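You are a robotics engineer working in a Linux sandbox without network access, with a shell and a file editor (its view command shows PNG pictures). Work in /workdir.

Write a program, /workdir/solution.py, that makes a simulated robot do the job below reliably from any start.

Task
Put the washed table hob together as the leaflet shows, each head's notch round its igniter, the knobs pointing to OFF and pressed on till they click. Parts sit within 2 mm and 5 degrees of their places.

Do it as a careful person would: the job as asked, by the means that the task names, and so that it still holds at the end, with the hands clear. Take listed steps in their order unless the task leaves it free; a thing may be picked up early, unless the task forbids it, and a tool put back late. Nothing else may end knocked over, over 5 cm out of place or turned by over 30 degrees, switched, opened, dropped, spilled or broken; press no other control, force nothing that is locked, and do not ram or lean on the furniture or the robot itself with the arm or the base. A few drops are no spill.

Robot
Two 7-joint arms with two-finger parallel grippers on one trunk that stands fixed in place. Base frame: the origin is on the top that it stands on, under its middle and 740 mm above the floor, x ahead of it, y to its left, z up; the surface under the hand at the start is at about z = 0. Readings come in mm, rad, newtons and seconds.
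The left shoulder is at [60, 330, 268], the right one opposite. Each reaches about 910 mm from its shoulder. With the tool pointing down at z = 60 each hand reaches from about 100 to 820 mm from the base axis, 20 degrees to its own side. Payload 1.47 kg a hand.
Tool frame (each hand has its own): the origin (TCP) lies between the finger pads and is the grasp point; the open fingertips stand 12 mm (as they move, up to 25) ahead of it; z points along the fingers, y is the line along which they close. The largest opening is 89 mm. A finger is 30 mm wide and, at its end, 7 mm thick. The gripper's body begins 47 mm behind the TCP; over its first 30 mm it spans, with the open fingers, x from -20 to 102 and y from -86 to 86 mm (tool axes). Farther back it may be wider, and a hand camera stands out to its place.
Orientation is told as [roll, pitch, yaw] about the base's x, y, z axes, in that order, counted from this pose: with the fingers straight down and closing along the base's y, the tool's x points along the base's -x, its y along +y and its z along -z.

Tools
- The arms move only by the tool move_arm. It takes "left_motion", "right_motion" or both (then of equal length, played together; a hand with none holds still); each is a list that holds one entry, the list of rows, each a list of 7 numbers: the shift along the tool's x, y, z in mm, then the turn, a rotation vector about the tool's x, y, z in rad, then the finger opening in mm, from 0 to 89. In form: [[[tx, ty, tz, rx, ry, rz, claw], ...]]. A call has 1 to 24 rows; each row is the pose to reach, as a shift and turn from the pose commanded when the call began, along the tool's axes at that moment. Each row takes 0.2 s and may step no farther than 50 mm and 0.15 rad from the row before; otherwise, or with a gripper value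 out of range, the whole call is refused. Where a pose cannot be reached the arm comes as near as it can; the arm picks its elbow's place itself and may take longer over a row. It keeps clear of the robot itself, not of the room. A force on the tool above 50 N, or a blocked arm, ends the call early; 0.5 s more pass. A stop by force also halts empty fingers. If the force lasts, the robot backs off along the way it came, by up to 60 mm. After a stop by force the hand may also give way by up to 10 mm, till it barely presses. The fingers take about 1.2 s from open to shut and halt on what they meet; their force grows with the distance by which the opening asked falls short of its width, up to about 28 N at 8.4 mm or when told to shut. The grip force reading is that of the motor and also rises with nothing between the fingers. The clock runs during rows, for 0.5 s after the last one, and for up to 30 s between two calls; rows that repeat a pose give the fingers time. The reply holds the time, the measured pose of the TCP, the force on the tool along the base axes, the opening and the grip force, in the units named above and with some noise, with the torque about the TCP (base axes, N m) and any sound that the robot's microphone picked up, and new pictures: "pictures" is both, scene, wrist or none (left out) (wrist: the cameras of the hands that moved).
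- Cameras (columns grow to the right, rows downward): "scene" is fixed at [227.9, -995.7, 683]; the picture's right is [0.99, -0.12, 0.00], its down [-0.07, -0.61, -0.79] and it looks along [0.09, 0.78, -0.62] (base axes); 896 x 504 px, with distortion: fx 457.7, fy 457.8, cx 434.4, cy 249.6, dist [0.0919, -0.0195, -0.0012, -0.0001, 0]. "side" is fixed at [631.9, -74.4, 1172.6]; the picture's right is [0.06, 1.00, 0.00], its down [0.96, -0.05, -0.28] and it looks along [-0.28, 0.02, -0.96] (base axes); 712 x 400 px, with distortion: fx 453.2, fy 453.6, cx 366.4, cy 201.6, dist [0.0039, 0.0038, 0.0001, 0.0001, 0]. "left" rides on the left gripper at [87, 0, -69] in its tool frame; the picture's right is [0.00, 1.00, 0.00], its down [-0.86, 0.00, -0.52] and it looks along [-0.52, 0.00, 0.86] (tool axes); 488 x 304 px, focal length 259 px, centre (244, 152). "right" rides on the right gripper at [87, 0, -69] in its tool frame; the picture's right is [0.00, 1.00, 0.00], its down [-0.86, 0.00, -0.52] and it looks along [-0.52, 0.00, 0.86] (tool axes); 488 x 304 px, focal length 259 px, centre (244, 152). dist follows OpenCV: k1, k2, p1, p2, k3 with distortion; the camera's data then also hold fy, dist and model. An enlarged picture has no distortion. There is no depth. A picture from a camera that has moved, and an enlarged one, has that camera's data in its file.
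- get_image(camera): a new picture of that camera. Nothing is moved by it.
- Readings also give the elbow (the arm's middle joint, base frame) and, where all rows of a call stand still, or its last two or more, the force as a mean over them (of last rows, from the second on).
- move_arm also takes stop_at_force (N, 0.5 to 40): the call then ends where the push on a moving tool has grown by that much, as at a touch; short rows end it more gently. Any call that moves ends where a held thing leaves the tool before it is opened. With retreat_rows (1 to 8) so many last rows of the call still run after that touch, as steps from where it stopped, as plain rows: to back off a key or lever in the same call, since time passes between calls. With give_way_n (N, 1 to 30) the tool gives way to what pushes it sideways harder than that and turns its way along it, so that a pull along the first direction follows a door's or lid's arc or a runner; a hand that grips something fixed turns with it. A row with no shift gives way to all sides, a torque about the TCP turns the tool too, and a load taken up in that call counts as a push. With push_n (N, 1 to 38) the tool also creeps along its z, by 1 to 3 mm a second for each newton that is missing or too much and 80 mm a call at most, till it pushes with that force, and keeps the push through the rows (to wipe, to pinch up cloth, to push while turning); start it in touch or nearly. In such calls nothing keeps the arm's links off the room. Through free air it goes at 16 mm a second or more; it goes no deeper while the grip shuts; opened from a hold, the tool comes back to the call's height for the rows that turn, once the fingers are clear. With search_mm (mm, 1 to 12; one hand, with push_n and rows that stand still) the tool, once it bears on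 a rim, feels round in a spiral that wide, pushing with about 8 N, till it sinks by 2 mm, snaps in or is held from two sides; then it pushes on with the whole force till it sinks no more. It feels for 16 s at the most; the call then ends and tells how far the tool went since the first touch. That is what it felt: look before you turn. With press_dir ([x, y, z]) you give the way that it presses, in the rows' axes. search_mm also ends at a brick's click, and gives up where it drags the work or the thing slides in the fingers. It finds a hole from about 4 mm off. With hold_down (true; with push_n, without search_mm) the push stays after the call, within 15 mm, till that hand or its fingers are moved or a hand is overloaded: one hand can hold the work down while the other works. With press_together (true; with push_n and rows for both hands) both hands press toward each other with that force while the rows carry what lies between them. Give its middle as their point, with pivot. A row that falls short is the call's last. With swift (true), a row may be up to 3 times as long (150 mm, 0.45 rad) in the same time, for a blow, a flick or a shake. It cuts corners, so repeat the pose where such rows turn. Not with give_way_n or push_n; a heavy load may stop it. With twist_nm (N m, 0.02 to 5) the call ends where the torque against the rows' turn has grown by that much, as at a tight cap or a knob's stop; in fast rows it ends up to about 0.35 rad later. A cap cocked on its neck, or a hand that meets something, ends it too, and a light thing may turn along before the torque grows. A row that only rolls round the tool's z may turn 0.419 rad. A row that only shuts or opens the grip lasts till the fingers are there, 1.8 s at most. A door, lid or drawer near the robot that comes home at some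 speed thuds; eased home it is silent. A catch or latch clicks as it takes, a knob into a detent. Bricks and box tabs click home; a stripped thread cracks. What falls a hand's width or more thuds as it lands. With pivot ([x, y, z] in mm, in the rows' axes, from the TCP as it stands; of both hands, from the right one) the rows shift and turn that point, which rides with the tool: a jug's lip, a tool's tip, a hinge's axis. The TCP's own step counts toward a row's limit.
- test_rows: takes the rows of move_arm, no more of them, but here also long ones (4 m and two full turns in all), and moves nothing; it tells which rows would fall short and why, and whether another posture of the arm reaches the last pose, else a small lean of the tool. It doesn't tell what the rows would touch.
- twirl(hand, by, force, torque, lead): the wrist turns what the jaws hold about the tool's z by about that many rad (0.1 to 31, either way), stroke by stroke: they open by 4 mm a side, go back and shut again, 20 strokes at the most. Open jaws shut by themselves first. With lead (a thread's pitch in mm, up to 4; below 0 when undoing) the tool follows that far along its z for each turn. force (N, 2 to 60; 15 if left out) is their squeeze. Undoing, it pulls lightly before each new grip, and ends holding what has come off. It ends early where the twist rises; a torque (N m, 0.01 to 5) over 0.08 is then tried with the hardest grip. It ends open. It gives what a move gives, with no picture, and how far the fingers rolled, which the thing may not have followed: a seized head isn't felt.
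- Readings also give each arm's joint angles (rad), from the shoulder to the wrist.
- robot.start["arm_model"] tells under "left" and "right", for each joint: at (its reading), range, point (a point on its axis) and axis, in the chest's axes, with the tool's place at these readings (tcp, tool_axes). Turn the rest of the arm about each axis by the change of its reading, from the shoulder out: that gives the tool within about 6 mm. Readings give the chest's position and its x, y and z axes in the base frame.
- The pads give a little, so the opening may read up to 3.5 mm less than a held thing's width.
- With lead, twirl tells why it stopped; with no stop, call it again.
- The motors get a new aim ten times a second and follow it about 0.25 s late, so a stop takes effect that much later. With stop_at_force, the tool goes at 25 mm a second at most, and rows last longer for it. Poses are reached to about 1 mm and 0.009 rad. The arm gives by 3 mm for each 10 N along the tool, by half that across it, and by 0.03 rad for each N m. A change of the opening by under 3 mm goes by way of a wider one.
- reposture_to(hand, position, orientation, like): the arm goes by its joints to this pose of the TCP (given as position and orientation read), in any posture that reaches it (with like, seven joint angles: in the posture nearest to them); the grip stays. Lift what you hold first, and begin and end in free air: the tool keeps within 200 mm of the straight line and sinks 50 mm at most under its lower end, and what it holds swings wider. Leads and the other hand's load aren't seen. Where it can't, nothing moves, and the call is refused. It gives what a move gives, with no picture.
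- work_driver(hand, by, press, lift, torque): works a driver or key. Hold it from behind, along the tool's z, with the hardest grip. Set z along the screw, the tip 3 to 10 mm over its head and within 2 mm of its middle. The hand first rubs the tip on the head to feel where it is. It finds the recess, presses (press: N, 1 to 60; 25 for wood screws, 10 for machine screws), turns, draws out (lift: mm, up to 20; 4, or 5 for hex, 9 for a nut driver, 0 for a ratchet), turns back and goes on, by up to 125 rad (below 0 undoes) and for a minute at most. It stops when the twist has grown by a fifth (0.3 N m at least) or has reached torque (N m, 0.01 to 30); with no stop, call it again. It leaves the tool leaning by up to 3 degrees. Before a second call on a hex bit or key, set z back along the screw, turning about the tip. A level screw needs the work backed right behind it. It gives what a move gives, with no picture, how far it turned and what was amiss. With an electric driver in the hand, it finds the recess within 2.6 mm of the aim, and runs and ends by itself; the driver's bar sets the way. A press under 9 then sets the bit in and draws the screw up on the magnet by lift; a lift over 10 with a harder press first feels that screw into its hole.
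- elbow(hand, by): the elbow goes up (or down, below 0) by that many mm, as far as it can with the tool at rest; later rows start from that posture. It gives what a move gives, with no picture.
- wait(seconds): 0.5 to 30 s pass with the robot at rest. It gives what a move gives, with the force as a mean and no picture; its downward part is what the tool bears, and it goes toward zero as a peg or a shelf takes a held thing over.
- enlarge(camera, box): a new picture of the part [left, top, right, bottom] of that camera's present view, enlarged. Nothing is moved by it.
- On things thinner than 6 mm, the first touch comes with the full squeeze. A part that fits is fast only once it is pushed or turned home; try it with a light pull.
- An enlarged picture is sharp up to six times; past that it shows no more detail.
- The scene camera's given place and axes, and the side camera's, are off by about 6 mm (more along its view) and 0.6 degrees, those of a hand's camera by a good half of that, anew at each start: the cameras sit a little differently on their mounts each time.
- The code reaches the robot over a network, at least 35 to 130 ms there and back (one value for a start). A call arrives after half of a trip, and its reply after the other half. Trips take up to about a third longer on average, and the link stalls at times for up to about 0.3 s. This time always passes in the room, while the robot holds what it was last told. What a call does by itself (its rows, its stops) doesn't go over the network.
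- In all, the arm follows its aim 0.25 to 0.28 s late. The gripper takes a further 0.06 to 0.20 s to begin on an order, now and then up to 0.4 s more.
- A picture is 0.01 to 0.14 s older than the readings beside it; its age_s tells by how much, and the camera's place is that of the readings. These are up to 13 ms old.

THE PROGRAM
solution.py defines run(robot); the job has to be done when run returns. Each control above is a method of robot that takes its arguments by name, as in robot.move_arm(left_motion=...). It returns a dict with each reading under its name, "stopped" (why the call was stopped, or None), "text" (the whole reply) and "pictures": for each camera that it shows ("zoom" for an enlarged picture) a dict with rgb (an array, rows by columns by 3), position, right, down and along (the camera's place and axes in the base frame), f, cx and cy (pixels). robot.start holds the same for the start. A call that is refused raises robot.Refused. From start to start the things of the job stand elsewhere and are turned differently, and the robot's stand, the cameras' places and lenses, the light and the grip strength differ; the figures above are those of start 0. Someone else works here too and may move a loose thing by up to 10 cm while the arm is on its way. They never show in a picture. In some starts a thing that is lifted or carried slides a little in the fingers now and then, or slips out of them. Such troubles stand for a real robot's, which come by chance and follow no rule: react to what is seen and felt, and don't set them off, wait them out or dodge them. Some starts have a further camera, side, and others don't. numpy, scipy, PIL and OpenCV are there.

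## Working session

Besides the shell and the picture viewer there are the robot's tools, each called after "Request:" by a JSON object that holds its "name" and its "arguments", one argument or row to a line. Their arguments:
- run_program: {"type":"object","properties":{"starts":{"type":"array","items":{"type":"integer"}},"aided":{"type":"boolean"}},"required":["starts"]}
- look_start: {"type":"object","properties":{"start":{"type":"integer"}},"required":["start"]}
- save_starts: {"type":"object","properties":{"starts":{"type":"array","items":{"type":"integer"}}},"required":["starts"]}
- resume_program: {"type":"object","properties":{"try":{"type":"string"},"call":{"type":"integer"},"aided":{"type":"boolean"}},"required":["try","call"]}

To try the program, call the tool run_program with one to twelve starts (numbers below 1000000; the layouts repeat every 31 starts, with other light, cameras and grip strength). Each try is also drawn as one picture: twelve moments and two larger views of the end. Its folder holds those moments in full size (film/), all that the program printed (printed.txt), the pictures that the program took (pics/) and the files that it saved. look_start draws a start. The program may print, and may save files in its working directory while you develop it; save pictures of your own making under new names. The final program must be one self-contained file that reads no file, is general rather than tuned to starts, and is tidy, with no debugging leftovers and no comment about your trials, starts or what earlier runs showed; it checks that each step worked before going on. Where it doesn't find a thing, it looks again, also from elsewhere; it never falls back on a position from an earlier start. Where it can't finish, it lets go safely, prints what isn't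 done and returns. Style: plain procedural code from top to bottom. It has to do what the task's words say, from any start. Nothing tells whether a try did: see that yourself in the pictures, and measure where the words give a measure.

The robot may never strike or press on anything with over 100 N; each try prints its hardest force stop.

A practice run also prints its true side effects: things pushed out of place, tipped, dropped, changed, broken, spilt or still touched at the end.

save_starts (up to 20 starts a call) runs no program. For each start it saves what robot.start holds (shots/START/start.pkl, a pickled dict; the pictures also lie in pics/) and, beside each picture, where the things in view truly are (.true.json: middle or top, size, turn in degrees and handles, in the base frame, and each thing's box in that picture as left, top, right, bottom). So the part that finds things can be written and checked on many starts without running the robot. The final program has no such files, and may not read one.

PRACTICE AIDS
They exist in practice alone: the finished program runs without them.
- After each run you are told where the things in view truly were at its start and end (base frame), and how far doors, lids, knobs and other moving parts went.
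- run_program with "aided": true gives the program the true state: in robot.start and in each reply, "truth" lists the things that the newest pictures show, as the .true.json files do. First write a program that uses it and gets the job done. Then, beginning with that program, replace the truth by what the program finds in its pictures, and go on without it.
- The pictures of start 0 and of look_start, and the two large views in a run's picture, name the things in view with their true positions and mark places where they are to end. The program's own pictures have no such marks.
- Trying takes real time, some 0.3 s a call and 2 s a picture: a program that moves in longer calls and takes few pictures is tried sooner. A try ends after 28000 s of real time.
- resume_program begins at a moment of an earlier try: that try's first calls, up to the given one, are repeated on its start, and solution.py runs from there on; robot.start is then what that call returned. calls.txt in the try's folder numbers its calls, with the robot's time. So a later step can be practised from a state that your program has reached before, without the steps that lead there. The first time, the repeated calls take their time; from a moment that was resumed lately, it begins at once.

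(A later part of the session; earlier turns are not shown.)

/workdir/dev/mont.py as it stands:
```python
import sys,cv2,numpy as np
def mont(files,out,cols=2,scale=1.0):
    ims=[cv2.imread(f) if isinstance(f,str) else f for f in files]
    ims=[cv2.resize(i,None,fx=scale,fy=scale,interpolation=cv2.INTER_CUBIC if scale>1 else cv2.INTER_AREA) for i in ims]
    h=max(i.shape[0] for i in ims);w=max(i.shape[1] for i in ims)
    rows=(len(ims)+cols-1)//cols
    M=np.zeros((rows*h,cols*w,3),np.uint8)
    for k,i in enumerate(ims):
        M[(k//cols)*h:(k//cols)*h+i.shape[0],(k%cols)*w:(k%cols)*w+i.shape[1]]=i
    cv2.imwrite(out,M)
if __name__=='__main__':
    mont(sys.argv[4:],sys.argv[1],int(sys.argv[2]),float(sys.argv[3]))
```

```bash
cd /workdir; cat src/e_arms.py src/f_room.py
```

```text
# -------------------------------------------------------------------- arms

def make_arm(robot, name):
    picture = robot.start["pictures"][name]
    side = 1 if name == "left" else -1
    arm = Record(robot=robot, name=name, side=side, shoulder=np.array([60.0, 330.0 * side, 268.0]), opening=89.0,
                 tint=np.ones(3), calibrated=False, parked=False, load=None, lens=picture["f"])
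    take_readings(arm, robot.start)
    axes = Rotation.from_matrix(np.c_[picture["right"], picture["down"], picture["along"]]).as_matrix()
    arm.mount = between(arm.tool, frame(picture["position"], axes))
    arm.aim = arm.tool
    return arm


def take_readings(arm, reply):
    axes = Rotation.from_euler("xyz", reply[arm.name + "_orientation"]).as_matrix() @ DOWN
    arm.tool = frame(reply[arm.name + "_position"], axes)
    arm.width = reply[arm.name + "_width"]
    arm.force = np.array(reply.get(arm.name + "_mean force", reply[arm.name + "_wrist_force"]))
    arm.roll = np.pi + arm.side * reply[arm.name + "_joint angles"][6]
    arm.stopped = reply.get("stopped")
    arm.heard = str(reply.get("heard", ""))


def rows_to(arm, poses):
    return [[*map(float, untwist(between(arm.aim, where))), arm.opening] for where in poses]


def move(arm, poses, opening=None, **options):
    """Takes the tool through the poses; True if it came to the last one without a stop.

    Rows count from the pose last commanded, which is kept as arm.aim and put right by the readings."""
    arm.parked = False
    if opening is not None:
        arm.opening = float(min(opening, 89.0))
    for start in range(0, len(poses), 24):
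        some = poses[start:start + 24]
        take_readings(arm, arm.robot.move_arm(**{arm.name + "_motion": [rows_to(arm, some)]}, **options))
        arm.aim = some[-1]
        error = untwist(between(arm.aim, arm.tool))
        shift, turn = np.linalg.norm(error[:3]), np.linalg.norm(error[3:])
        if turn > 0.014 or "measured" in (arm.stopped or ""):
            arm.aim = arm.tool
        elif arm.stopped or shift > 2.0:
            arm.aim = frame(arm.tool[:3, 3], arm.aim[:3, :3])
        if arm.stopped or shift > 15.0 or turn > 0.05:
            return False
    return True


def straight(start, goal, step=46.0):
    """Poses on the straight way to goal, near enough to each other to serve as rows."""
    shift, turn = goal[:3, 3] - start[:3, 3], untwist(between(start, goal))[3:]
    count = int(np.ceil(max(np.linalg.norm(shift) / step, np.linalg.norm(turn) / 0.14, 1)))
    return [frame(start[:3, 3] + shift * k / count, start[:3, :3] @ Rotation.from_rotvec(turn * k / count).as_matrix())
            for k in range(1, count + 1)]


def go(arm, goal, opening=None, step=46.0, **options):
    return move(arm, straight(arm.aim, goal, step) + [goal], opening, **options)


def settle(arm, goal, tolerance=0.5):
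    """Corrects the tool's place until it reads as goal; False after a stop."""
    for _ in range(3):
        if apart(arm.tool, goal) < tolerance and abs(arm.tool[2, 3] - goal[2, 3]) < 2 * tolerance:
            break
        arm.aim = frame(arm.tool[:3, 3], arm.aim[:3, :3])
        if not go(arm, goal):
            return False
    return True


def set_fingers(arm, opening):
    move(arm, [arm.aim], opening)


def shoot(arm):
    picture = arm.robot.get_image(camera=arm.name)["pictures"][arm.name]
    return Record(arm=arm, picture=picture, tool=arm.tool, width=arm.width)


def shoot_close(arm, point, half):
    """An enlarged picture that reaches about half mm to each side of a point."""
    x, y, depth = between(arm.tool @ arm.mount, pose(point))[:3, 3]
    size = np.clip(arm.lens * half / max(depth, 30.0), 26, 152) * np.array([1.6, 1.0])
    middle = np.clip(arm.lens * np.array([x, y]) / max(depth, 30.0) + (244, 152), size, (488, 304) - size)
    box = [int(round(value)) for value in (*(middle - size), *(middle + size))]
    picture = arm.robot.enlarge(camera=arm.name, box=box)["pictures"]["zoom"]
    return Record(arm=arm, picture=picture, tool=arm.tool, width=arm.width)


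# ---------------------------------------------------------------- the room
# What stands in the way is kept as a map of heights.

CELL = 3.0
MAP_CORNER = np.array([-400.0, -1100.0])
TALL = 2000.0


def disc(x, y, radius):
    return hoop(radius, 0, (x, y), 24)[:, :2]


def slab(where, x_from, x_to, half_y):
    return placed(where, np.array([(x_from, -half_y, 0), (x_to, -half_y, 0), (x_to, half_y, 0), (x_from, half_y, 0)]))[:, :2]


def obstacles(world, without):
    """Outlines and heights of all known things, apart from the parts in without."""
    things = [(disc(0, 0, 53), 60), (slab(pose(), -115, 73, 29), 100), (slab(pose(), -300, 18, 19), TALL)]
    for arm in world.arms:
        things += [(disc(*arm.shoulder[:2], 64), 15), (disc(*arm.shoulder[:2], 52), TALL),
                   (slab(pose(arm.shoulder), -100, 0, 35), 70)]
    standing = [part for part in world.parts if part.where is not None]
    if world.leaflet is None:
        things.append((slab(pose(), 480, 1000, 1100), 270))
    else:
        things += [(slab(world.leaflet, x, 96, 210), 1.37 * (x + 108)) for x in range(-96, 96, 12)]
        wall = max([slab(world.leaflet, -96, 96, 210)[:, 0].max()] + [part.where[0, 3] + 62 for part in standing])
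        things.append((slab(pose(), wall, 1000, 1100), TALL))
    if world.hob is not None:
        things += [(slab(world.hob, -175, 175, 115), PLATE_Z), (slab(world.hob @ pose((0, 115, 0)), 100, 175, 25), 45)]
        for spot in (*SEATS.values(), *SPINDLES.values()):
            things.append((disc(*(world.hob @ pose((*spot, 0)))[:2, 3], 3), 80))
    for part in standing:
        if not any(part is other for other in without):
            points = placed(part.where, outline(part.form))
            things.append((cv2.convexHull(points[:, :2].astype(np.float32))[:, 0], points[:, 2].max()))
    return things


def outline(form):
    """Points on the cylinder that encloses a part."""
    return np.vstack([hoop(form.radius, z, count=16)[:, :3] for z in (0, form.height)] + [np.zeros(3)])


def height_map(world, margin, without=()):
    heights = np.zeros((int(2200 / CELL), int(1400 / CELL)), np.float32)
    for corners, height in sorted(obstacles(world, without), key=lambda thing: thing[1]):
        cv2.fillConvexPoly(heights, np.rint((corners - MAP_CORNER) / CELL).astype(np.int32), float(height))
    size = 2 * int(round(margin / CELL)) + 1
    return cv2.dilate(heights, cv2.getStructuringElement(cv2.MORPH_ELLIPSE, (size, size)))


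def intrusion(heights, tools, points):
    """For each tool pose, how far it would have to rise for the points to clear the map."""
    points = placed(tools, points)
    return (pick_pixels(heights, (points[..., :2] - MAP_CORNER) / CELL) - points[..., 2]).max(-1)


def hand_points(opening):
    """Points on the fingers, the gripper's body, its camera and the wrist, in the tool frame."""
    finger = finger_points(opening)
    wrist = [hoop(52, z, count=12)[:, :3] for z in (-120, -180, -240, -300)]
    return np.vstack([finger, finger * (1, -1, 1), lattice(span(38, 19), span(52, 26), [-40]),
                      lattice([58, 80, 105], span(30, 30), [-43]), lattice([-60], span(30, 30), [-66]), *wrist])


def roll_of(arm, tools):
    """The tool's heading counted from the line out of the shoulder; the wrist cannot pass through 0."""
    out = tools[..., :3, 3] - 250 * tools[..., :3, 2] - arm.shoulder
    return (heading(tools) - np.arctan2(out[..., 1], out[..., 0])) % TURN


def strain(arm, tools):
    """A cost for each tool pose: 0 where the arm is at ease, infinite where it cannot get."""
    axis = tools[..., :3, 2]
    flange = tools[..., :3, 3] - 250 * axis - arm.shoulder
    out = flange * (1, 1, 0)
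    spread = np.linalg.norm(out, axis=-1)
    out -= (out * axis).sum(-1, keepdims=True) * axis
    stretch = np.linalg.norm(flange - 76 * out / np.linalg.norm(out, axis=-1, keepdims=True), axis=-1)
    roll = abs(roll_of(arm, tools) - np.pi)
    cost = 0.1 * roll ** 2 + np.maximum(0, stretch - 600) / 40 + np.maximum(0, 150 - stretch) / 40
    return np.where((stretch > 113) & (stretch < 642) & (spread > 120) & (roll < 163 * DEG), cost, np.inf)


def swing(arm, start, goal, bulge=0.0, roll=None):
    """Poses from start to goal on an arc round the shoulder, bulging outward by so many mm."""
    ends = []
    for tool in (start, goal):
        x, y = tool[:2, 3] - arm.shoulder[:2]
        bearing, yaw = np.arctan2(y, x), heading(tool)
        yaw += TURN * round((roll_of(arm, tool) + bearing - yaw) / TURN)
        lean = Rotation.from_matrix(pose(yaw=-yaw)[:3, :3] @ tool[:3, :3] @ DOWN).as_rotvec()
        ends.append(np.r_[np.hypot(x, y), bearing, tool[2, 3], yaw, lean])
    if roll is not None:
        ends[0][3] += TURN * round((roll + ends[0][1] - ends[0][3]) / TURN)
    change = ends[1] - ends[0]
    length = np.linalg.norm([abs(change[0]) + 2 * abs(bulge), change[1] * max(ends[0][0], ends[1][0]), change[2]])
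    poses = []
    for share in np.linspace(0, 1, int(np.ceil(max(length / 34, np.linalg.norm(change[3:]) / 0.135, 1))) + 1):
        radius, bearing, z, yaw, *lean = ends[0] + change * share
        radius += bulge * np.sin(np.pi * share)
        position = (arm.shoulder[0] + radius * np.cos(bearing), arm.shoulder[1] + radius * np.sin(bearing), z)
        poses.append(pose(position, yaw) @ frame((0, 0, 0), Rotation.from_rotvec(lean).as_matrix() @ DOWN))
    return np.array(poses)


def route(world, arm, goal):
    """A low way to goal that keeps the hand and its load off everything; None if there is none."""
    points = hand_points(max(arm.width, arm.opening))
    if arm.load is not None:
        points = np.vstack([points, placed(arm.load.held, outline(arm.load.form))])
    ways = []
    for margin in (24, 9, 0):
        heights = np.maximum(height_map(world, margin) + 22, 70)
        for bulge in (0, -50, 50, -110, 110):
            poses = swing(arm, arm.aim, goal, bulge, arm.roll)
            lift = np.maximum(0, intrusion(heights, poses, points))
            distance = abs(np.arange(len(lift))[:, None] - np.arange(len(lift)))
            lift = (lift[None] - 28 * np.maximum(distance - 1, 0)).max(1)
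            poses[:, 2, 3] += lift
            if lift.max() < 320 and np.isfinite(strain(arm, poses[1:-1]) if bulge else 0).all():
                ways.append((lift.max() + lift.mean() + 0.3 * abs(bulge) + 8 * (24 - margin), poses))
    if not ways:
        return None
    way = [arm.aim]
    for where in (*min(ways, key=lambda way: way[0])[1], goal):
        if not np.allclose(where, way[-1], atol=1e-3):
            way += straight(way[-1], where)
    return way[1:] + [goal]


def park(world, arm):
    """Takes the hand up and out to its own side."""
    if not arm.parked:
        bearing = 60 * DEG * arm.side
        position = (arm.shoulder[0] + 310 * np.cos(bearing), arm.shoulder[1] + 310 * np.sin(bearing), 360)
        way = route(world, arm, tool_pose(position, bearing + np.pi))
        arm.parked = way is not None and move(arm, way)


def make_room(world, arm):
    for other in world.arms:
        if other is not arm:
            park(world, other)


def travel(world, arm, goal, opening=None):
    """Brings the tool to goal, with the other arm out of the way; True if it got there."""
    make_room(world, arm)
    if opening is not None:
        arm.opening = float(min(opening, 89.0))
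    way = route(world, arm, goal)
    return way is not None and move(arm, way)


def look_at(world, arm, point, distance, leans=(0, 15, -15, 31), roll=np.pi):
    """Brings the camera to that distance from a point and faces it; True if it got there."""
    tools = np.array([tool_pose((0, 0, 0), yaw * DEG, lean * DEG) for yaw, lean in lattice(range(0, 360, 10), leans)])
    cameras = tools @ arm.mount
    tools[:, :3, 3] = point - distance * cameras[:, :3, 2] - cameras[:, :3, 3]
    cost = 0.3 * strain(arm, tools) + abs(roll_of(arm, tools) - roll) + np.tile(np.arange(len(leans)), 36) * 0.6
    cost[intrusion(np.maximum(height_map(world, 24) + 22, 70), tools, hand_points(89)) > 0] = np.inf
    return np.isfinite(cost.min()) and travel(world, arm, tools[cost.argmin()], 89)
```

```bash
cd /workdir; cat src/g_survey.py src/h_plan.py
```

```text
# ------------------------------------------------------------------ survey

# Where an arm looks down from: distance and bearing from its shoulder, camera height.
FIRST_LOOKS = ((410, -50, 540), (410, 5, 540), (400, 60, 520))
MORE_LOOKS = ((260, -85, 480), (270, -20, 480), (260, 100, 480), (520, -25, 480), (520, 30, 480), (260, 40, 480))


def look_down(world, arm, looks):
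    shots = []
    for distance, bearing, height in looks:
        point = arm.shoulder * (1, 1, 0) + distance * pose(yaw=bearing * DEG * arm.side)[:3, 0]
        if look_at(world, arm, point, height, (31, 20)):
            shots.append(shoot(arm))
    return shots


def calibrate(world):
    """Measures the hob and the true mounts of both hand cameras together; True if the pictures agree."""
    form, close = hob_shape(), []
    for arm in world.arms:
        wide = []
        for size, roll in zip(list(SEATS) * 2, (70, 150, 210, 290)):
            seat, spindle = (placed(world.hob, np.array([(*spots[size], 70.0)]))[0] for spots in (SEATS, SPINDLES))
            if look_at(world, arm, (seat + spindle) / 2, 210, roll=roll * DEG):
                wide.append(shoot(arm))
                close += [shoot_close(arm, seat, 46), shoot_close(arm, spindle, 32)]
        if len(wide) < 2:
            return False
        adjust(world, form, [arm], wide, (12, 8, 5, 3, 2, 1.5))
        arm.calibrated = True
    return adjust(world, form, world.arms, close, (3, 2, 1.2, 0.7, 0.5)) > 0.45


def adjust(world, form, arms, shots, reaches):
    """Shifts the hob's pose and these arms' camera mounts so that the shots fit best; gives the quality."""
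    first = {arm.name: 3 + 6 * k for k, arm in enumerate(arms)}

    def hob_for(values):
        return world.hob @ pose((values[0], values[1], 0), values[2])

    def pose_for(values, view):
        return view.camera @ between(view.camera @ twist(values[first[view.arm.name]:]), hob_for(values))

    spread = (8, 8, 0.04) + (5, 5, 5, 0.008, 0.008, 0.008) * len(arms)
    values, quality = align(form, [make_view(shot) for shot in shots], pose_for, spread, reaches)
    world.hob = hob_for(values)
    for arm in arms:
        arm.mount = arm.mount @ twist(values[first[arm.name]:])
    return quality


def note_parts(world, shots):
    """Gives every loose part that the shots show its place, on the table or on the hob's plate."""
    loose = [part for part in world.parts if not part.done and part.held is None]
    forms = list({id(part.form): part.form for part in loose}.values())
    seen = []
    for view in map(make_view, shots):
        seen += sightings(view, forms, world.leaflet)
    seen = [one for one in pooled(seen) if one.weight > 0.55 and not over_hob(world, one.where, -10)]
    seen = [one for one in seen if all(apart(one.where, place) > 15 for place in world.empty)]
    for form in forms:
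        takers = [part for part in loose if part.form is form]
        for one in [one for one in seen if one.form is form][:len(takers)]:
            part = min(takers, key=lambda part: 150 if part.where is None else apart(part.where, one.where))
            takers = [other for other in takers if other is not part]
            if part.where is None or (one.weight > 0.65 and 12 < apart(part.where, one.where) < 150):
                part.where = one.where


def over_hob(world, where, margin):
    x, y = between(world.hob, where)[:2, 3]
    return abs(x) < 175 + margin and abs(y) < 115 + margin


def survey(world):
    """Finds the hob, the leaflet and the parts, and calibrates the cameras; False if the hob isn't found."""
    shots = []
    for looks in (FIRST_LOOKS, MORE_LOOKS):
        for arm in world.arms:
            new = look_down(world, arm, looks)
            if new and looks is FIRST_LOOKS:
                arm.tint = wood_tint([make_view(shot) for shot in new])
            shots += new
        views = [make_view(shot) for shot in shots]
        if world.leaflet is None:
            world.leaflet = find_leaflet(views)
        if world.hob is None:
            world.hob = find_hob(views)
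            if world.hob is not None and not calibrate(world):
                world.hob = None
        if world.hob is not None:
            note_parts(world, shots)
            if world.leaflet is not None and all(part.where is not None for part in world.parts):
                break
    return world.hob is not None


def look_for(world, part, near):
    """Looks for a lost part, first round the place near and then all over the table; True if it is found."""
    arms = sorted(world.arms, key=lambda arm: np.linalg.norm(near[:2] - arm.shoulder[:2]))
    for arm, roll in ((arms[0], 180), (arms[0], 90), (arms[0], 270), (arms[1], 180)):
        if look_at(world, arm, near * (1, 1, 0), 360, (31, 15, 0), roll * DEG):
            note_parts(world, [shoot(arm)])
            if part.where is not None:
                return True
    for looks in (FIRST_LOOKS, MORE_LOOKS):
        for arm in arms:
            note_parts(world, look_down(world, arm, looks))
            if part.where is not None:
                return True
    return False


# ---------------------------------------------------------------- planning

HOVER = 80.0
ABOVE_SEAT = 45.0


def grip(width, tips, turn, lean=0.0, offset=0.0, cost=0.0):
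    """A grasp: the tool's pose in the part's frame, with the fingertips' lowest corner at height tips."""
    tool = tool_pose((-12 * np.sin(lean), offset, tips + 13 * abs(np.sin(lean))), 0.0, lean)
    tool = pose(yaw=turn) @ tool @ pose((0, 0, -tip_reach(width)))
    return Record(tool=tool, width=width, opening=width + 18, cost=cost + 3 * abs(lean))


def grips_for(form, exact):
    """The ways to hold a part; exact ones leave its marks in the camera's sight."""
    turns = np.arange(0, 360, 15) * DEG
    leans = np.array([0, -10, 10, -19, 19, -27]) * DEG
    if form.kind == "dish":
        return [grip(4.5, 4.5, turn, offset=side * (form.radius - 1.8)) for turn in turns for side in (-1, 1)]
    if form.kind == "support":
        return [grip(38.2, 45.5, turn) for turn in turns[::6]]
    if form.kind == "knob":
        return ([grip(11.8, 15.5, turn) for turn in turns[::12]] +
                [grip(35.0, 2.5, turn, lean, cost=1.5) for turn in turns for lean in leans])
    if form.kind == "head":
        return [grip(2 * form.radius + 1, 9.8, turn, lean, cost=0.5 * abs(turn - np.pi) * exact)
                for turn in turns for lean in leans if not exact or abs(turn - np.pi) < 50 * DEG]
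    return [grip(2 * form.radius, 2.5 if form.kind == "ring" else 6.8, turn, lean) for turn in turns for lean in leans]


def goal_of(world, part, size):
    """Where the part belongs on the hob's side of that size."""
    z, yaw = STEPS[part.form.kind]
    return world.hob @ pose((*(SPINDLES if part.form.kind == "knob" else SEATS)[size], z), yaw)


def open_goals(world, part):
    if part.form.size:
        return [goal_of(world, part, part.form.size)]
    goals = [goal_of(world, part, size) for size in SPINDLES]
    return [goal for goal in goals if not any(other.done and apart(other.where, goal) < 20 for other in world.parts)]


def stack_at(world, where):
    return [part for part in world.parts if part.where is not None and apart(part.where, where) < 15]


def access(arm, maps, tools, opening, rise):
    """The cost of bringing the tool down to each pose from rise mm above it."""
    points = hand_points(opening)
    cost = strain(arm, tools) + 0.3 * strain(arm, raised(tools, rise))
    cost += np.where(intrusion(maps[0], tools, points) > 0, np.inf, 0.0)
    return cost + sum(0.7 * (intrusion(heights, tools, points) > 0) for heights in maps[1:])


def margin_maps(world, without):
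    return [height_map(world, margin, without) for margin in (6, 15, 27)]


def plans_for(world, part, start, goal, exact, period):
    """All ways to take the part from start to goal, turned by any multiple of period; the best first."""
    at_start = margin_maps(world, [part] + stack_at(world, start))
    at_goal = margin_maps(world, [part] + stack_at(world, goal))
    goals = np.array([goal @ pose(yaw=angle) for angle in np.arange(0, TURN - 0.01, period or 15 * DEG)])
    plans = []
    for arm in world.arms:
        for hold in grips_for(part.form, exact):
            tool = start @ hold.tool
            cost = hold.cost + 0.3 * arm.parked + float(access(arm, at_start, tool, hold.opening, HOVER))
            if np.isfinite(cost):
                cost += 0.1 * abs(wrapped(heading(tool) - heading(arm.aim)))
                cost += sum(2.0 for other, failed in part.failures
                            if other is arm and abs(wrapped(heading(tool) - heading(failed))) < 25 * DEG)
                costs = access(arm, at_goal, goals @ hold.tool, hold.opening - 5, ABOVE_SEAT)
                costs += 0.1 * abs(roll_of(arm, goals @ hold.tool) - roll_of(arm, tool))
                if np.isfinite(costs.min()):
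                    plans.append(Record(arm=arm, grip=hold, goal=goals[costs.argmin()], final=exact,
                                        cost=cost + costs.min()))
    return sorted(plans, key=lambda plan: plan.cost)


def direct_plans(world, part, start):
    plans = [plan for goal in open_goals(world, part)
             for plan in plans_for(world, part, start, goal, True, part.form.period)]
    return sorted(plans, key=lambda plan: plan.cost)


def free_spots(world, part, near):
    """Bare places among the things on the table where the part can be put down, the nearest first."""
    spots = lattice(np.arange(130, 600, 35), span(700, 35))
    crowded = pick_pixels(height_map(world, part.form.radius + 45, [part]), (spots - MAP_CORNER) / CELL) > 0
    spots = spots[~crowded & (spots[:, 1] > world.table[0]) & (spots[:, 1] < world.table[1])]
    return [pose((x, y, 0)) for x, y in sorted(spots, key=lambda spot: np.linalg.norm(spot - near[:2, 3]))]


def relay_plans(world, part):
    """Ways to a place on the table from which the part can go to the hob in one move."""
    goals = open_goals(world, part)
    placers = [arm for arm in world.arms
               if any(np.linalg.norm(goal[:2, 3] - arm.shoulder[:2]) < 680 for goal in goals)]
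    spots = [spot for spot in free_spots(world, part, part.where)
             if any(250 < np.linalg.norm(spot[:2, 3] - arm.shoulder[:2]) < 620 for arm in placers)]
    for spot in spots[:40:3]:
        for angle in np.arange(0, part.form.period or 1.0, 60 * DEG):
            if direct_plans(world, part, spot @ pose(yaw=angle)):
                plans = plans_for(world, part, part.where, spot @ pose(yaw=angle), False, part.form.period)
                if plans:
                    yield from plans[:3]


def reachable(world, part, plan):
    """Asks the robot whether the arm can follow the plan from where it is now."""
    arm, grasp, release = plan.arm, part.where @ plan.grip.tool, plan.goal @ plan.grip.tool
    make_room(world, arm)
    hover, above = raised(grasp, HOVER), raised(release, ABOVE_SEAT)
    first, second = swing(arm, arm.aim, hover, roll=arm.roll), swing(arm, hover, above)
    poses = [*raised(first[4:-1:6], 60), hover, grasp, hover, *raised(second[4:-1:6], 60), above, release]
    reply = arm.robot.test_rows(**{arm.name + "_motion": [rows_to(arm, poses)]})
    return "every row is in reach" in reply["text"]


def choose_plan(world, part):
    """The best plan that the arm can follow: straight to the hob if possible, else by way of the table."""
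    for plans in (direct_plans(world, part, part.where), relay_plans(world, part)):
        for _, plan in zip(range(16), plans):
            if reachable(world, part, plan):
                return plan
    return None
```

```bash
cd /workdir; cat src/i_steps.py; cat dev/hooks.py dev/off.py
```

```text
# ------------------------------------------------------------------- steps

FLAT = (3, 3, 0.01, 1e-4, 1e-4, 0.1)
LOOSE = (2.5, 2.5, 2.5, 0.06, 0.06, 0.1)


def middle_of(form, where):
    return (where @ pose((0, 0, form.height / 2)))[:3, 3]


def close_view(arm, form, where, extra):
    return make_view(shoot_close(arm, middle_of(form, where), form.radius + extra))


def best_fit(form, view, guesses, spread):
    """Fits the shape from the first guess and from the most promising others; gives pose and quality."""
    merit = edge_match([view], form.top, guesses, 2.5)
    starts = [guesses[0]]
    for index in np.argsort(-merit)[:40]:
        if len(starts) < 4 and all(abs(untwist(between(start, guesses[index])) * (1, 1, 1, 30, 30, 0)).max() > 3
                                   for start in starts):
            starts.append(guesses[index])
    fits = [fit(form, [view], start, spread, (2.5, 1.5)) for start in starts]
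    where = max(fits, key=lambda result: result[1])[0]
    return fit(form, [view], turned_to_fit(form, [view], where, 1.0), spread, (1.5, 1.0, 0.7, 0.5))


def measure_standing(arm, form, guess):
    """The pose of a part that stands near guess, by a close picture; None if it isn't there."""
    view = close_view(arm, form, guess, 20)
    guesses = np.array([guess] + [pose((x, y, 0)) @ guess for x, y in lattice(span(18, 2), span(18, 2))])
    where, quality = best_fit(form, view, guesses, FLAT)
    return where if quality > 0.5 and looks_right(view, form, where) else None


def measure_held(arm, part):
    """The part's pose in the tool frame, by a close picture; None if it cannot be made out."""
    guess = arm.tool @ part.held
    view = close_view(arm, part.form, guess, 10)
    pads = arm.tool @ pose((0, 0, tip_reach(arm.width) - 5))
    slides = lattice(span(10, 2.5), [0], np.arange(-2.5, 11, 2.5), [0], span(24, 8) * DEG, [0])
    guesses = np.array([guess] + [pads @ twist(slide) @ between(pads, guess) for slide in slides])
    where, quality = best_fit(part.form, view, guesses, LOOSE)
    where = where @ pose(yaw=like(part.form, guess, where))
    return between(arm.tool, where) if quality > 0.45 else None


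def like(form, guess, where):
    """The turn about its axis, of those that leave a shape the same, which brings where nearest to guess."""
    angle = heading(between(where, guess))
    return form.period * round(angle / form.period) if form.period else angle


def measure_seated(arm, form, goal):
    """The pose of a part that was set down at goal, by a close picture; None if it isn't there."""
    view = close_view(arm, form, goal, 14)
    shifts = lattice(span(6, 2), span(6, 2), [0, 3, 6, 9], span(8, 8) * DEG, span(8, 8) * DEG, [0])
    where, quality = best_fit(form, view, np.array([goal] + [goal @ twist(shift) for shift in shifts]), LOOSE)
    return where @ pose(yaw=like(form, goal, where)) if quality > 0.45 and looks_right(view, form, where) else None


def sits_right(where, goal):
    error = between(goal, where)
    return (np.hypot(*error[:2, 3]) < 1.7 and abs(error[2, 3]) < 2.0 and tilt(error) < 3.5 * DEG
            and abs(heading(error)) < 3.8 * DEG)


def lose(part, arm):
    """Notes that the part is not where it was thought to be, and where to look for it first."""
    part.last_seen = part.where[:3, 3] if part.where is not None else (arm.tool @ part.held)[:3, 3]
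    part.where = part.held = arm.load = None


def approach(world, part):
    """Brings a hand over the part and measures it there; gives the plan to go on with, or None."""
    for _ in range(4):
        plan = choose_plan(world, part)
        if plan is None:
            return None
        arm, hold, expected = plan.arm, plan.grip, part.where
        if not travel(world, arm, raised(expected @ hold.tool, HOVER), hold.opening):
            part.failures.append((arm, expected @ hold.tool))
            continue
        measure = measure_seated if expected[2, 3] > PLATE_Z - 5 else measure_standing
        where = measure(arm, part.form, expected)
        if where is None:
            lose(part, arm)
            return None
        part.where = where @ pose(yaw=like(part.form, expected, where))
        if apart(where, expected) < 6 and abs(heading(between(expected, part.where))) < 5 * DEG:
            return plan
    return None


def pick_up(part, plan):
    """Goes down, grips the part and lifts it; True if the fingers hold it."""
    arm, hold = plan.arm, plan.grip
    grasp = part.where @ hold.tool
    ready = raised(grasp, max(part.form.height + 8 - (grasp[2, 3] - part.where[2, 3] - tip_reach(hold.opening)), 12))
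    if go(arm, ready, step=20, stop_at_force=8) and settle(arm, ready, 0.7) and go(arm, grasp, step=5, stop_at_force=6):
        set_fingers(arm, 0)
        if -4 < arm.width - hold.width < 3:
            part.held, part.where, arm.load = np.linalg.inv(hold.tool), None, part
            if go(arm, raised(grasp, 40), step=15) and still_held(arm, hold):
                return True
            lose(part, arm)
        set_fingers(arm, hold.opening)
    part.failures.append((arm, grasp))
    go(arm, raised(arm.aim, max(0, grasp[2, 3] + HOVER - arm.aim[2, 3])))
    return False


def still_held(arm, hold):
    return abs(arm.width - hold.width) < min(5, hold.width - 1.5)


def lower_onto(arm, part, goal):
    """Lowers the held part by touch, feeling for its seat if it stops short; gives the height left."""
    tool = goal @ np.linalg.inv(part.held)
    if go(arm, raised(tool, 19), step=12, stop_at_force=8) and settle(arm, raised(tool, 19), 0.4):
        go(arm, raised(tool, -4), step=3, stop_at_force=6)
    return arm.tool[2, 3] - tool[2, 3]


def press(arm, force, **options):
    """Pushes straight down with that force."""
    down = [float(value) for value in -arm.aim[2, :3]]
    move(arm, [arm.aim] * 8, push_n=force, press_dir=down, **options)
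    arm.aim = frame(arm.tool[:3, 3], arm.aim[:3, :3])


def seat(arm, part, goal):
    """Sets the held part on its place on the hob; a knob is pressed on till it clicks."""
    short = lower_onto(arm, part, goal)
    clicked = "snap" in arm.heard
    if short > 2.0 and not clicked and arm.width > 1.5:
        press(arm, 9, search_mm=3)
        clicked = "snap" in arm.heard
    if part.form.kind == "knob" and not clicked and arm.width > 1.5:
        press(arm, 22)
        clicked = "snap" in arm.heard
    part.clicked = part.clicked or clicked


def let_go(arm, part, hold):
    """Opens the fingers and draws the hand back to where its camera sees the part."""
    part.where, part.held, arm.load = arm.tool @ part.held, None, None
    set_fingers(arm, arm.width + 13)
    go(arm, raised(arm.aim, 20), step=10)
    go(arm, raised(arm.aim, HOVER - 20), hold.opening)


def put_down(world, part, plan):
    """Carries the held part to the plan's goal, sets it down and checks how it stands."""
    arm, hold, goal = plan.arm, plan.grip, plan.goal
    arrived = travel(world, arm, raised(goal @ hold.tool, ABOVE_SEAT))
    if not still_held(arm, hold):
        return lose(part, arm)
    held = measure_held(arm, part) if arrived else None
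    if held is not None:
        part.held = held
    if plan.final and held is not None:
        seat(arm, part, goal)
    else:
        lower_onto(arm, part, goal)
    let_go(arm, part, hold)
    where = (measure_seated if plan.final else measure_standing)(arm, part.form, goal)
    if where is None:
        return lose(part, arm)
    part.where = where
    part.done = plan.final and sits_right(where, goal) and (part.form.kind != "knob" or part.clicked)


def put_on_hob(world, part):
    """Works on one part until it sits in its place; True if it does."""
    for _ in range(8):
        if part.where is None and not look_for(world, part, part.last_seen):
            return False
        plan = approach(world, part)
        if plan is not None and pick_up(part, plan):
            put_down(world, part, plan)
        if part.done:
            return True
    return False


def make_parts():
    """The parts in the order of the leaflet's steps."""
    forms = [make(size) for make in (dish_shape, head_shape, ring_shape, cap_shape, support_shape) for size in SEATS]
    return [Record(form=form, where=None, held=None, done=False, clicked=False, failures=[],
                   last_seen=np.array([300.0, 0.0, 0.0])) for form in forms + [knob_shape()] * 2]


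def run(robot):
    world = Record(arms=[make_arm(robot, "left"), make_arm(robot, "right")], parts=make_parts(),
                   hob=None, leaflet=None, empty=[])
    if survey(world):
        across = [world.hob[1, 3]] + [part.where[1, 3] for part in world.parts if part.where is not None]
        world.table = (min(across), max(across))
        for part in world.parts:
            if not put_on_hob(world, part):
                break
    else:
        print("The hob was not found.")
    for arm in world.arms:
        park(world, arm)
    missing = [f"{part.form.size} {part.form.kind}".strip() for part in world.parts if not part.done]
    print("Not done: " + ", ".join(missing) + "." if missing else "The hob is put together.")


# ===================== development hooks (not part of the final program) =====================
import pickle as _pk, time as _time, traceback as _tb
_D=Record(n=0,t=0.0,log=open('log.txt','w'),ctx='',world=None,last=None,short=[],slips=0)
def _log(*a):
    _D.log.write(f'{_D.t:6.1f} '+' '.join(str(x) for x in a)+'\n'); _D.log.flush()
def _fmt(T):
    if T is None: return 'None'
    return f'({T[0,3]:.1f},{T[1,3]:.1f},{T[2,3]:.1f} y{heading(T)/DEG:.1f} t{min(tilt(T),np.pi-tilt(T))/DEG:.1f})'
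def _err(A,B):
    if A is None or B is None: return 'None'
    e=untwist(between(A,B)); return '['+' '.join(f'{x:.1f}' for x in e[:3])+' |'+' '.join(f'{x/DEG:.1f}' for x in e[3:])+']'
def _wrap(name,after=None,before=None):
    f=globals()[name]
    def g(*a,**k):
        s=before(*a,**k) if before else None
        r=f(*a,**k)
        if after: after(r,s,*a,**k)
        return r
    globals()[name]=g
def _nm(f): return (f.size[:1].upper()+f.kind)
def _readings(r,s,arm,reply):
    _D.t=reply['time_s']
    ex={k:v for k,v in reply.items() if any(w in k for w in('reach','heard','short','felt','search','block','clear'))}
    st=reply.get('stopped')
    if st and 'as much as was asked' in st: st=None
    if st or ex: _log('   !',arm.name,_fmt(arm.tool),'w',arm.width,'F',arm.force,str(st)[:110],str(ex)[:260])
    if st and 'left the tool' in st: _D.short.append('SLIP:'+_D.ctx)
_wrap('take_readings',_readings)
def _shot(r,s,arm,*a):
    _D.n+=1; p={k:r.picture[k] for k in('rgb','f','cx','cy')}
    p.update(hand=arm.name,tool=r.tool,width=r.width,mount=arm.mount,arm=dict(name=arm.name,mount=arm.mount,tint=arm.tint,calibrated=arm.calibrated),extra=None)
    _D.last=(f's{_D.n:03d}.pkl',p); _pk.dump(p,open(_D.last[0],'wb'))
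_wrap('shoot',_shot); _wrap('shoot_close',_shot)
def _tag(**k):
    _D.last[1]['extra']=k; _pk.dump(_D.last[1],open(_D.last[0],'wb'))
def _bf(r,s,*a,**k): _D.fit=r
_wrap('best_fit',_bf)
def _meas(tag):
    def h(r,s,arm,form,guess):
        _tag(tag=tag,kind=form.kind,size=form.size,guess=guess,fit=_D.fit[0],q=_D.fit[1],ok=r is not None)
        _log(' ',tag,_D.last[0],f'q{_D.fit[1]:.2f}',_fmt(r),'vs guess',_err(guess,r if r is not None else _D.fit[0]))
    return h
_wrap('measure_standing',_meas('standing')); _wrap('measure_seated',_meas('seated'))
def _held(r,s,arm,part):
    _tag(tag='held',kind=part.form.kind,size=part.form.size,guess=arm.tool@part.held,fit=_D.fit[0],q=_D.fit[1],ok=r is not None)
    d='None' if r is None else _err(np.eye(4),pose(-part.held[:3,3])@r@np.linalg.inv(part.held)@pose(part.held[:3,3]))
    _log('  held',_D.last[0],f'q{_D.fit[1]:.2f}','w',arm.width,'slide(tool)',d)
_wrap('measure_held',_held)
_wrap('adjust',lambda r,s,world,form,arms,shots,reaches:_log('adjust',[a.name for a in arms],len(shots),f'q{r:.2f}',_fmt(world.hob),*[_err(a.mount0,a.mount) for a in arms]))
def _ma(r,s,*a): r.mount0=r.mount
_wrap('make_arm',_ma)
def _sv(r,s,world):
    _D.world=world; _log('survey',r,'hob',_fmt(world.hob),'leaflet',_fmt(world.leaflet),*[_nm(p.form)+('?' if p.where is None else f'({p.where[0,3]:.0f},{p.where[1,3]:.0f})') for p in world.parts])
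_wrap('survey',_sv)
def _plan(r,s,world,part):
    if r is None: return _log(' plan None')
    T=part.where@r.grip.tool; _log(' plan',r.arm.name,'final' if r.final else 'RELAY',f'cost{r.cost:.1f} w{r.grip.width:.0f}',_fmt(T),f'roll{roll_of(r.arm,T)/DEG:.0f}->',_fmt(r.goal@r.grip.tool),f'roll{roll_of(r.arm,r.goal@r.grip.tool)/DEG:.0f}')
    if not r.final: _D.short.append('relay:'+_D.ctx)
_wrap('choose_plan',_plan)
def _reach(r,s,world,part,plan):
    if not r: _log('   unreachable',plan.arm.name,_fmt(part.where@plan.grip.tool),_D.tr[:200])
_wrap('reachable',_reach)
def _b(world,part): _D.ctx=_nm(part.form); _log('==',_D.ctx,_fmt(part.where)); _D.picks=0
def _a(r,s,world,part):
    if not r or _D.picks>1: _D.short.append(f'{_D.ctx}:{_D.picks}picks'+('' if r else ':FAILED'))
_wrap('put_on_hob',_a,_b)
def _pu(r,s,part,plan): _D.picks+=1; _log('  pick',r,'w',plan.arm.width)
_wrap('pick_up',_pu)
_wrap('lower_onto',lambda r,s,arm,part,goal:_log(f'  lowered short {r:.1f}','xy err',(arm.tool@part.held-goal)[:2,3].round(1),'F',arm.force,'w',arm.width))
def _pr(r,s,arm,force,**k): _log('  press',force,k,'moved',(arm.tool-s)[:3,3].round(1),'F',arm.force); _D.short.append('press:'+_D.ctx)
_wrap('press',_pr,lambda arm,*a,**k:arm.tool)
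def _lf(r,s,world,part,near): _log('  look_for',r,'near',near.round(),_fmt(part.where)); _D.short.append('search:'+_D.ctx)
_wrap('look_for',_lf)
def _rt(r,s,world,arm,goal):
    if r is None: _log('   no route',arm.name,_fmt(arm.aim),_fmt(goal))
    elif arm.load is not None: _log('  carry rows',len(r),'top',round(max(T[2,3] for T in r)))
_wrap('route',_rt)
_run=run
def run(robot):
    tr=robot.test_rows
    class R:
        def __getattr__(s,k): return getattr(robot,k)
        def test_rows(s,**k):
            r=tr(**k); _D.tr=r['text']; return r
    try: _run(R())
    except Exception: _log(_tb.format_exc()); print(_tb.format_exc()[-700:])
    print(*_D.short); _log('END',*_D.short)
import sys,glob,pickle,json,time
sys.path.insert(0,'/workdir/dev')
from mont import mont
src=''.join(open(f).read() for f in sorted(glob.glob('/workdir/src/[a-z]_*.py')))
exec(compile(src,'core','exec'))
def loadv(f,fix=None,tint=np.ones(3)):
    p=pickle.load(open(f,'rb'))
    if 'arm' in p: arm=Record(**p['arm'])
    else: arm=Record(name=p['hand'],tint=tint,mount=p['mount']@(np.eye(4) if fix is None else fix[p['hand']]),calibrated=fix is not None)
    v=make_view(Record(picture=p,arm=arm,tool=p['tool'],width=p['width'])); v.name=f; v.hand=p['hand']; v.width=p['width']; v.tool=p['tool']; v.extra=p.get('extra'); return v
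def truth(s):
    T={}
    for f in glob.glob(f'/workdir/shots/{s}/pics/000_*.true.json'):
        for t in json.load(open(f))['things']:
            n=t['name'].split(); kind=n[-1]; size=n[0] if n[0] in('large','small') else ''
            y=t['yaw']*DEG+{'head':-90*DEG,'knob':90*DEG}.get(kind,0); P=pose((*t['centre'][:2],0),y)
            if kind=='body': P=P@pose((0,-11,0)); kind='hob'
            T[(kind,size,tuple(t['centre']))]=P
    return [(k[0],k[1],P) for k,P in T.items()]
FORMS=[f(s) for f in(dish_shape,head_shape,ring_shape,cap_shape,support_shape) for s in('large','small')]+[knob_shape()]
def form(kind,size=''): return [f for f in FORMS if f.kind==kind and f.size==size][0]
def draw(v,items,scale=2,mask=True):
    im=cv2.resize(np.clip(v.colour,0,255).astype('u1')[:,:,::-1],None,fx=scale,fy=scale,interpolation=cv2.INTER_CUBIC)
    if mask:
        cs,_=cv2.findContours(cv2.resize(v.free,None,fx=scale,fy=scale,interpolation=cv2.INTER_NEAREST),cv2.RETR_LIST,cv2.CHAIN_APPROX_NONE); cv2.drawContours(im,cs,-1,(255,0,255),1)
    for f,P in items:
        E=f.edges[in_sight(f,f.edges[:,:3],between(P,v.camera)[:3,3])]
        for q in project(v,placed(P,E[:,:3])):
            if abs(q).max()<3000: cv2.circle(im,tuple(np.round(((q+.5)*scale-.5)*4).astype(int)),4,(0,255,0),-1,cv2.LINE_AA,2)
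    return im
FIX0={h:twist(np.r_[c[:3],np.array(c[3:])/200]) for h,c in dict(left=(-1.03,2.25,-5.22,-0.5,0.96,0.66),right=(-1.55,-2.51,-0.43,0.93,-0.45,-1.51)).items()}
```

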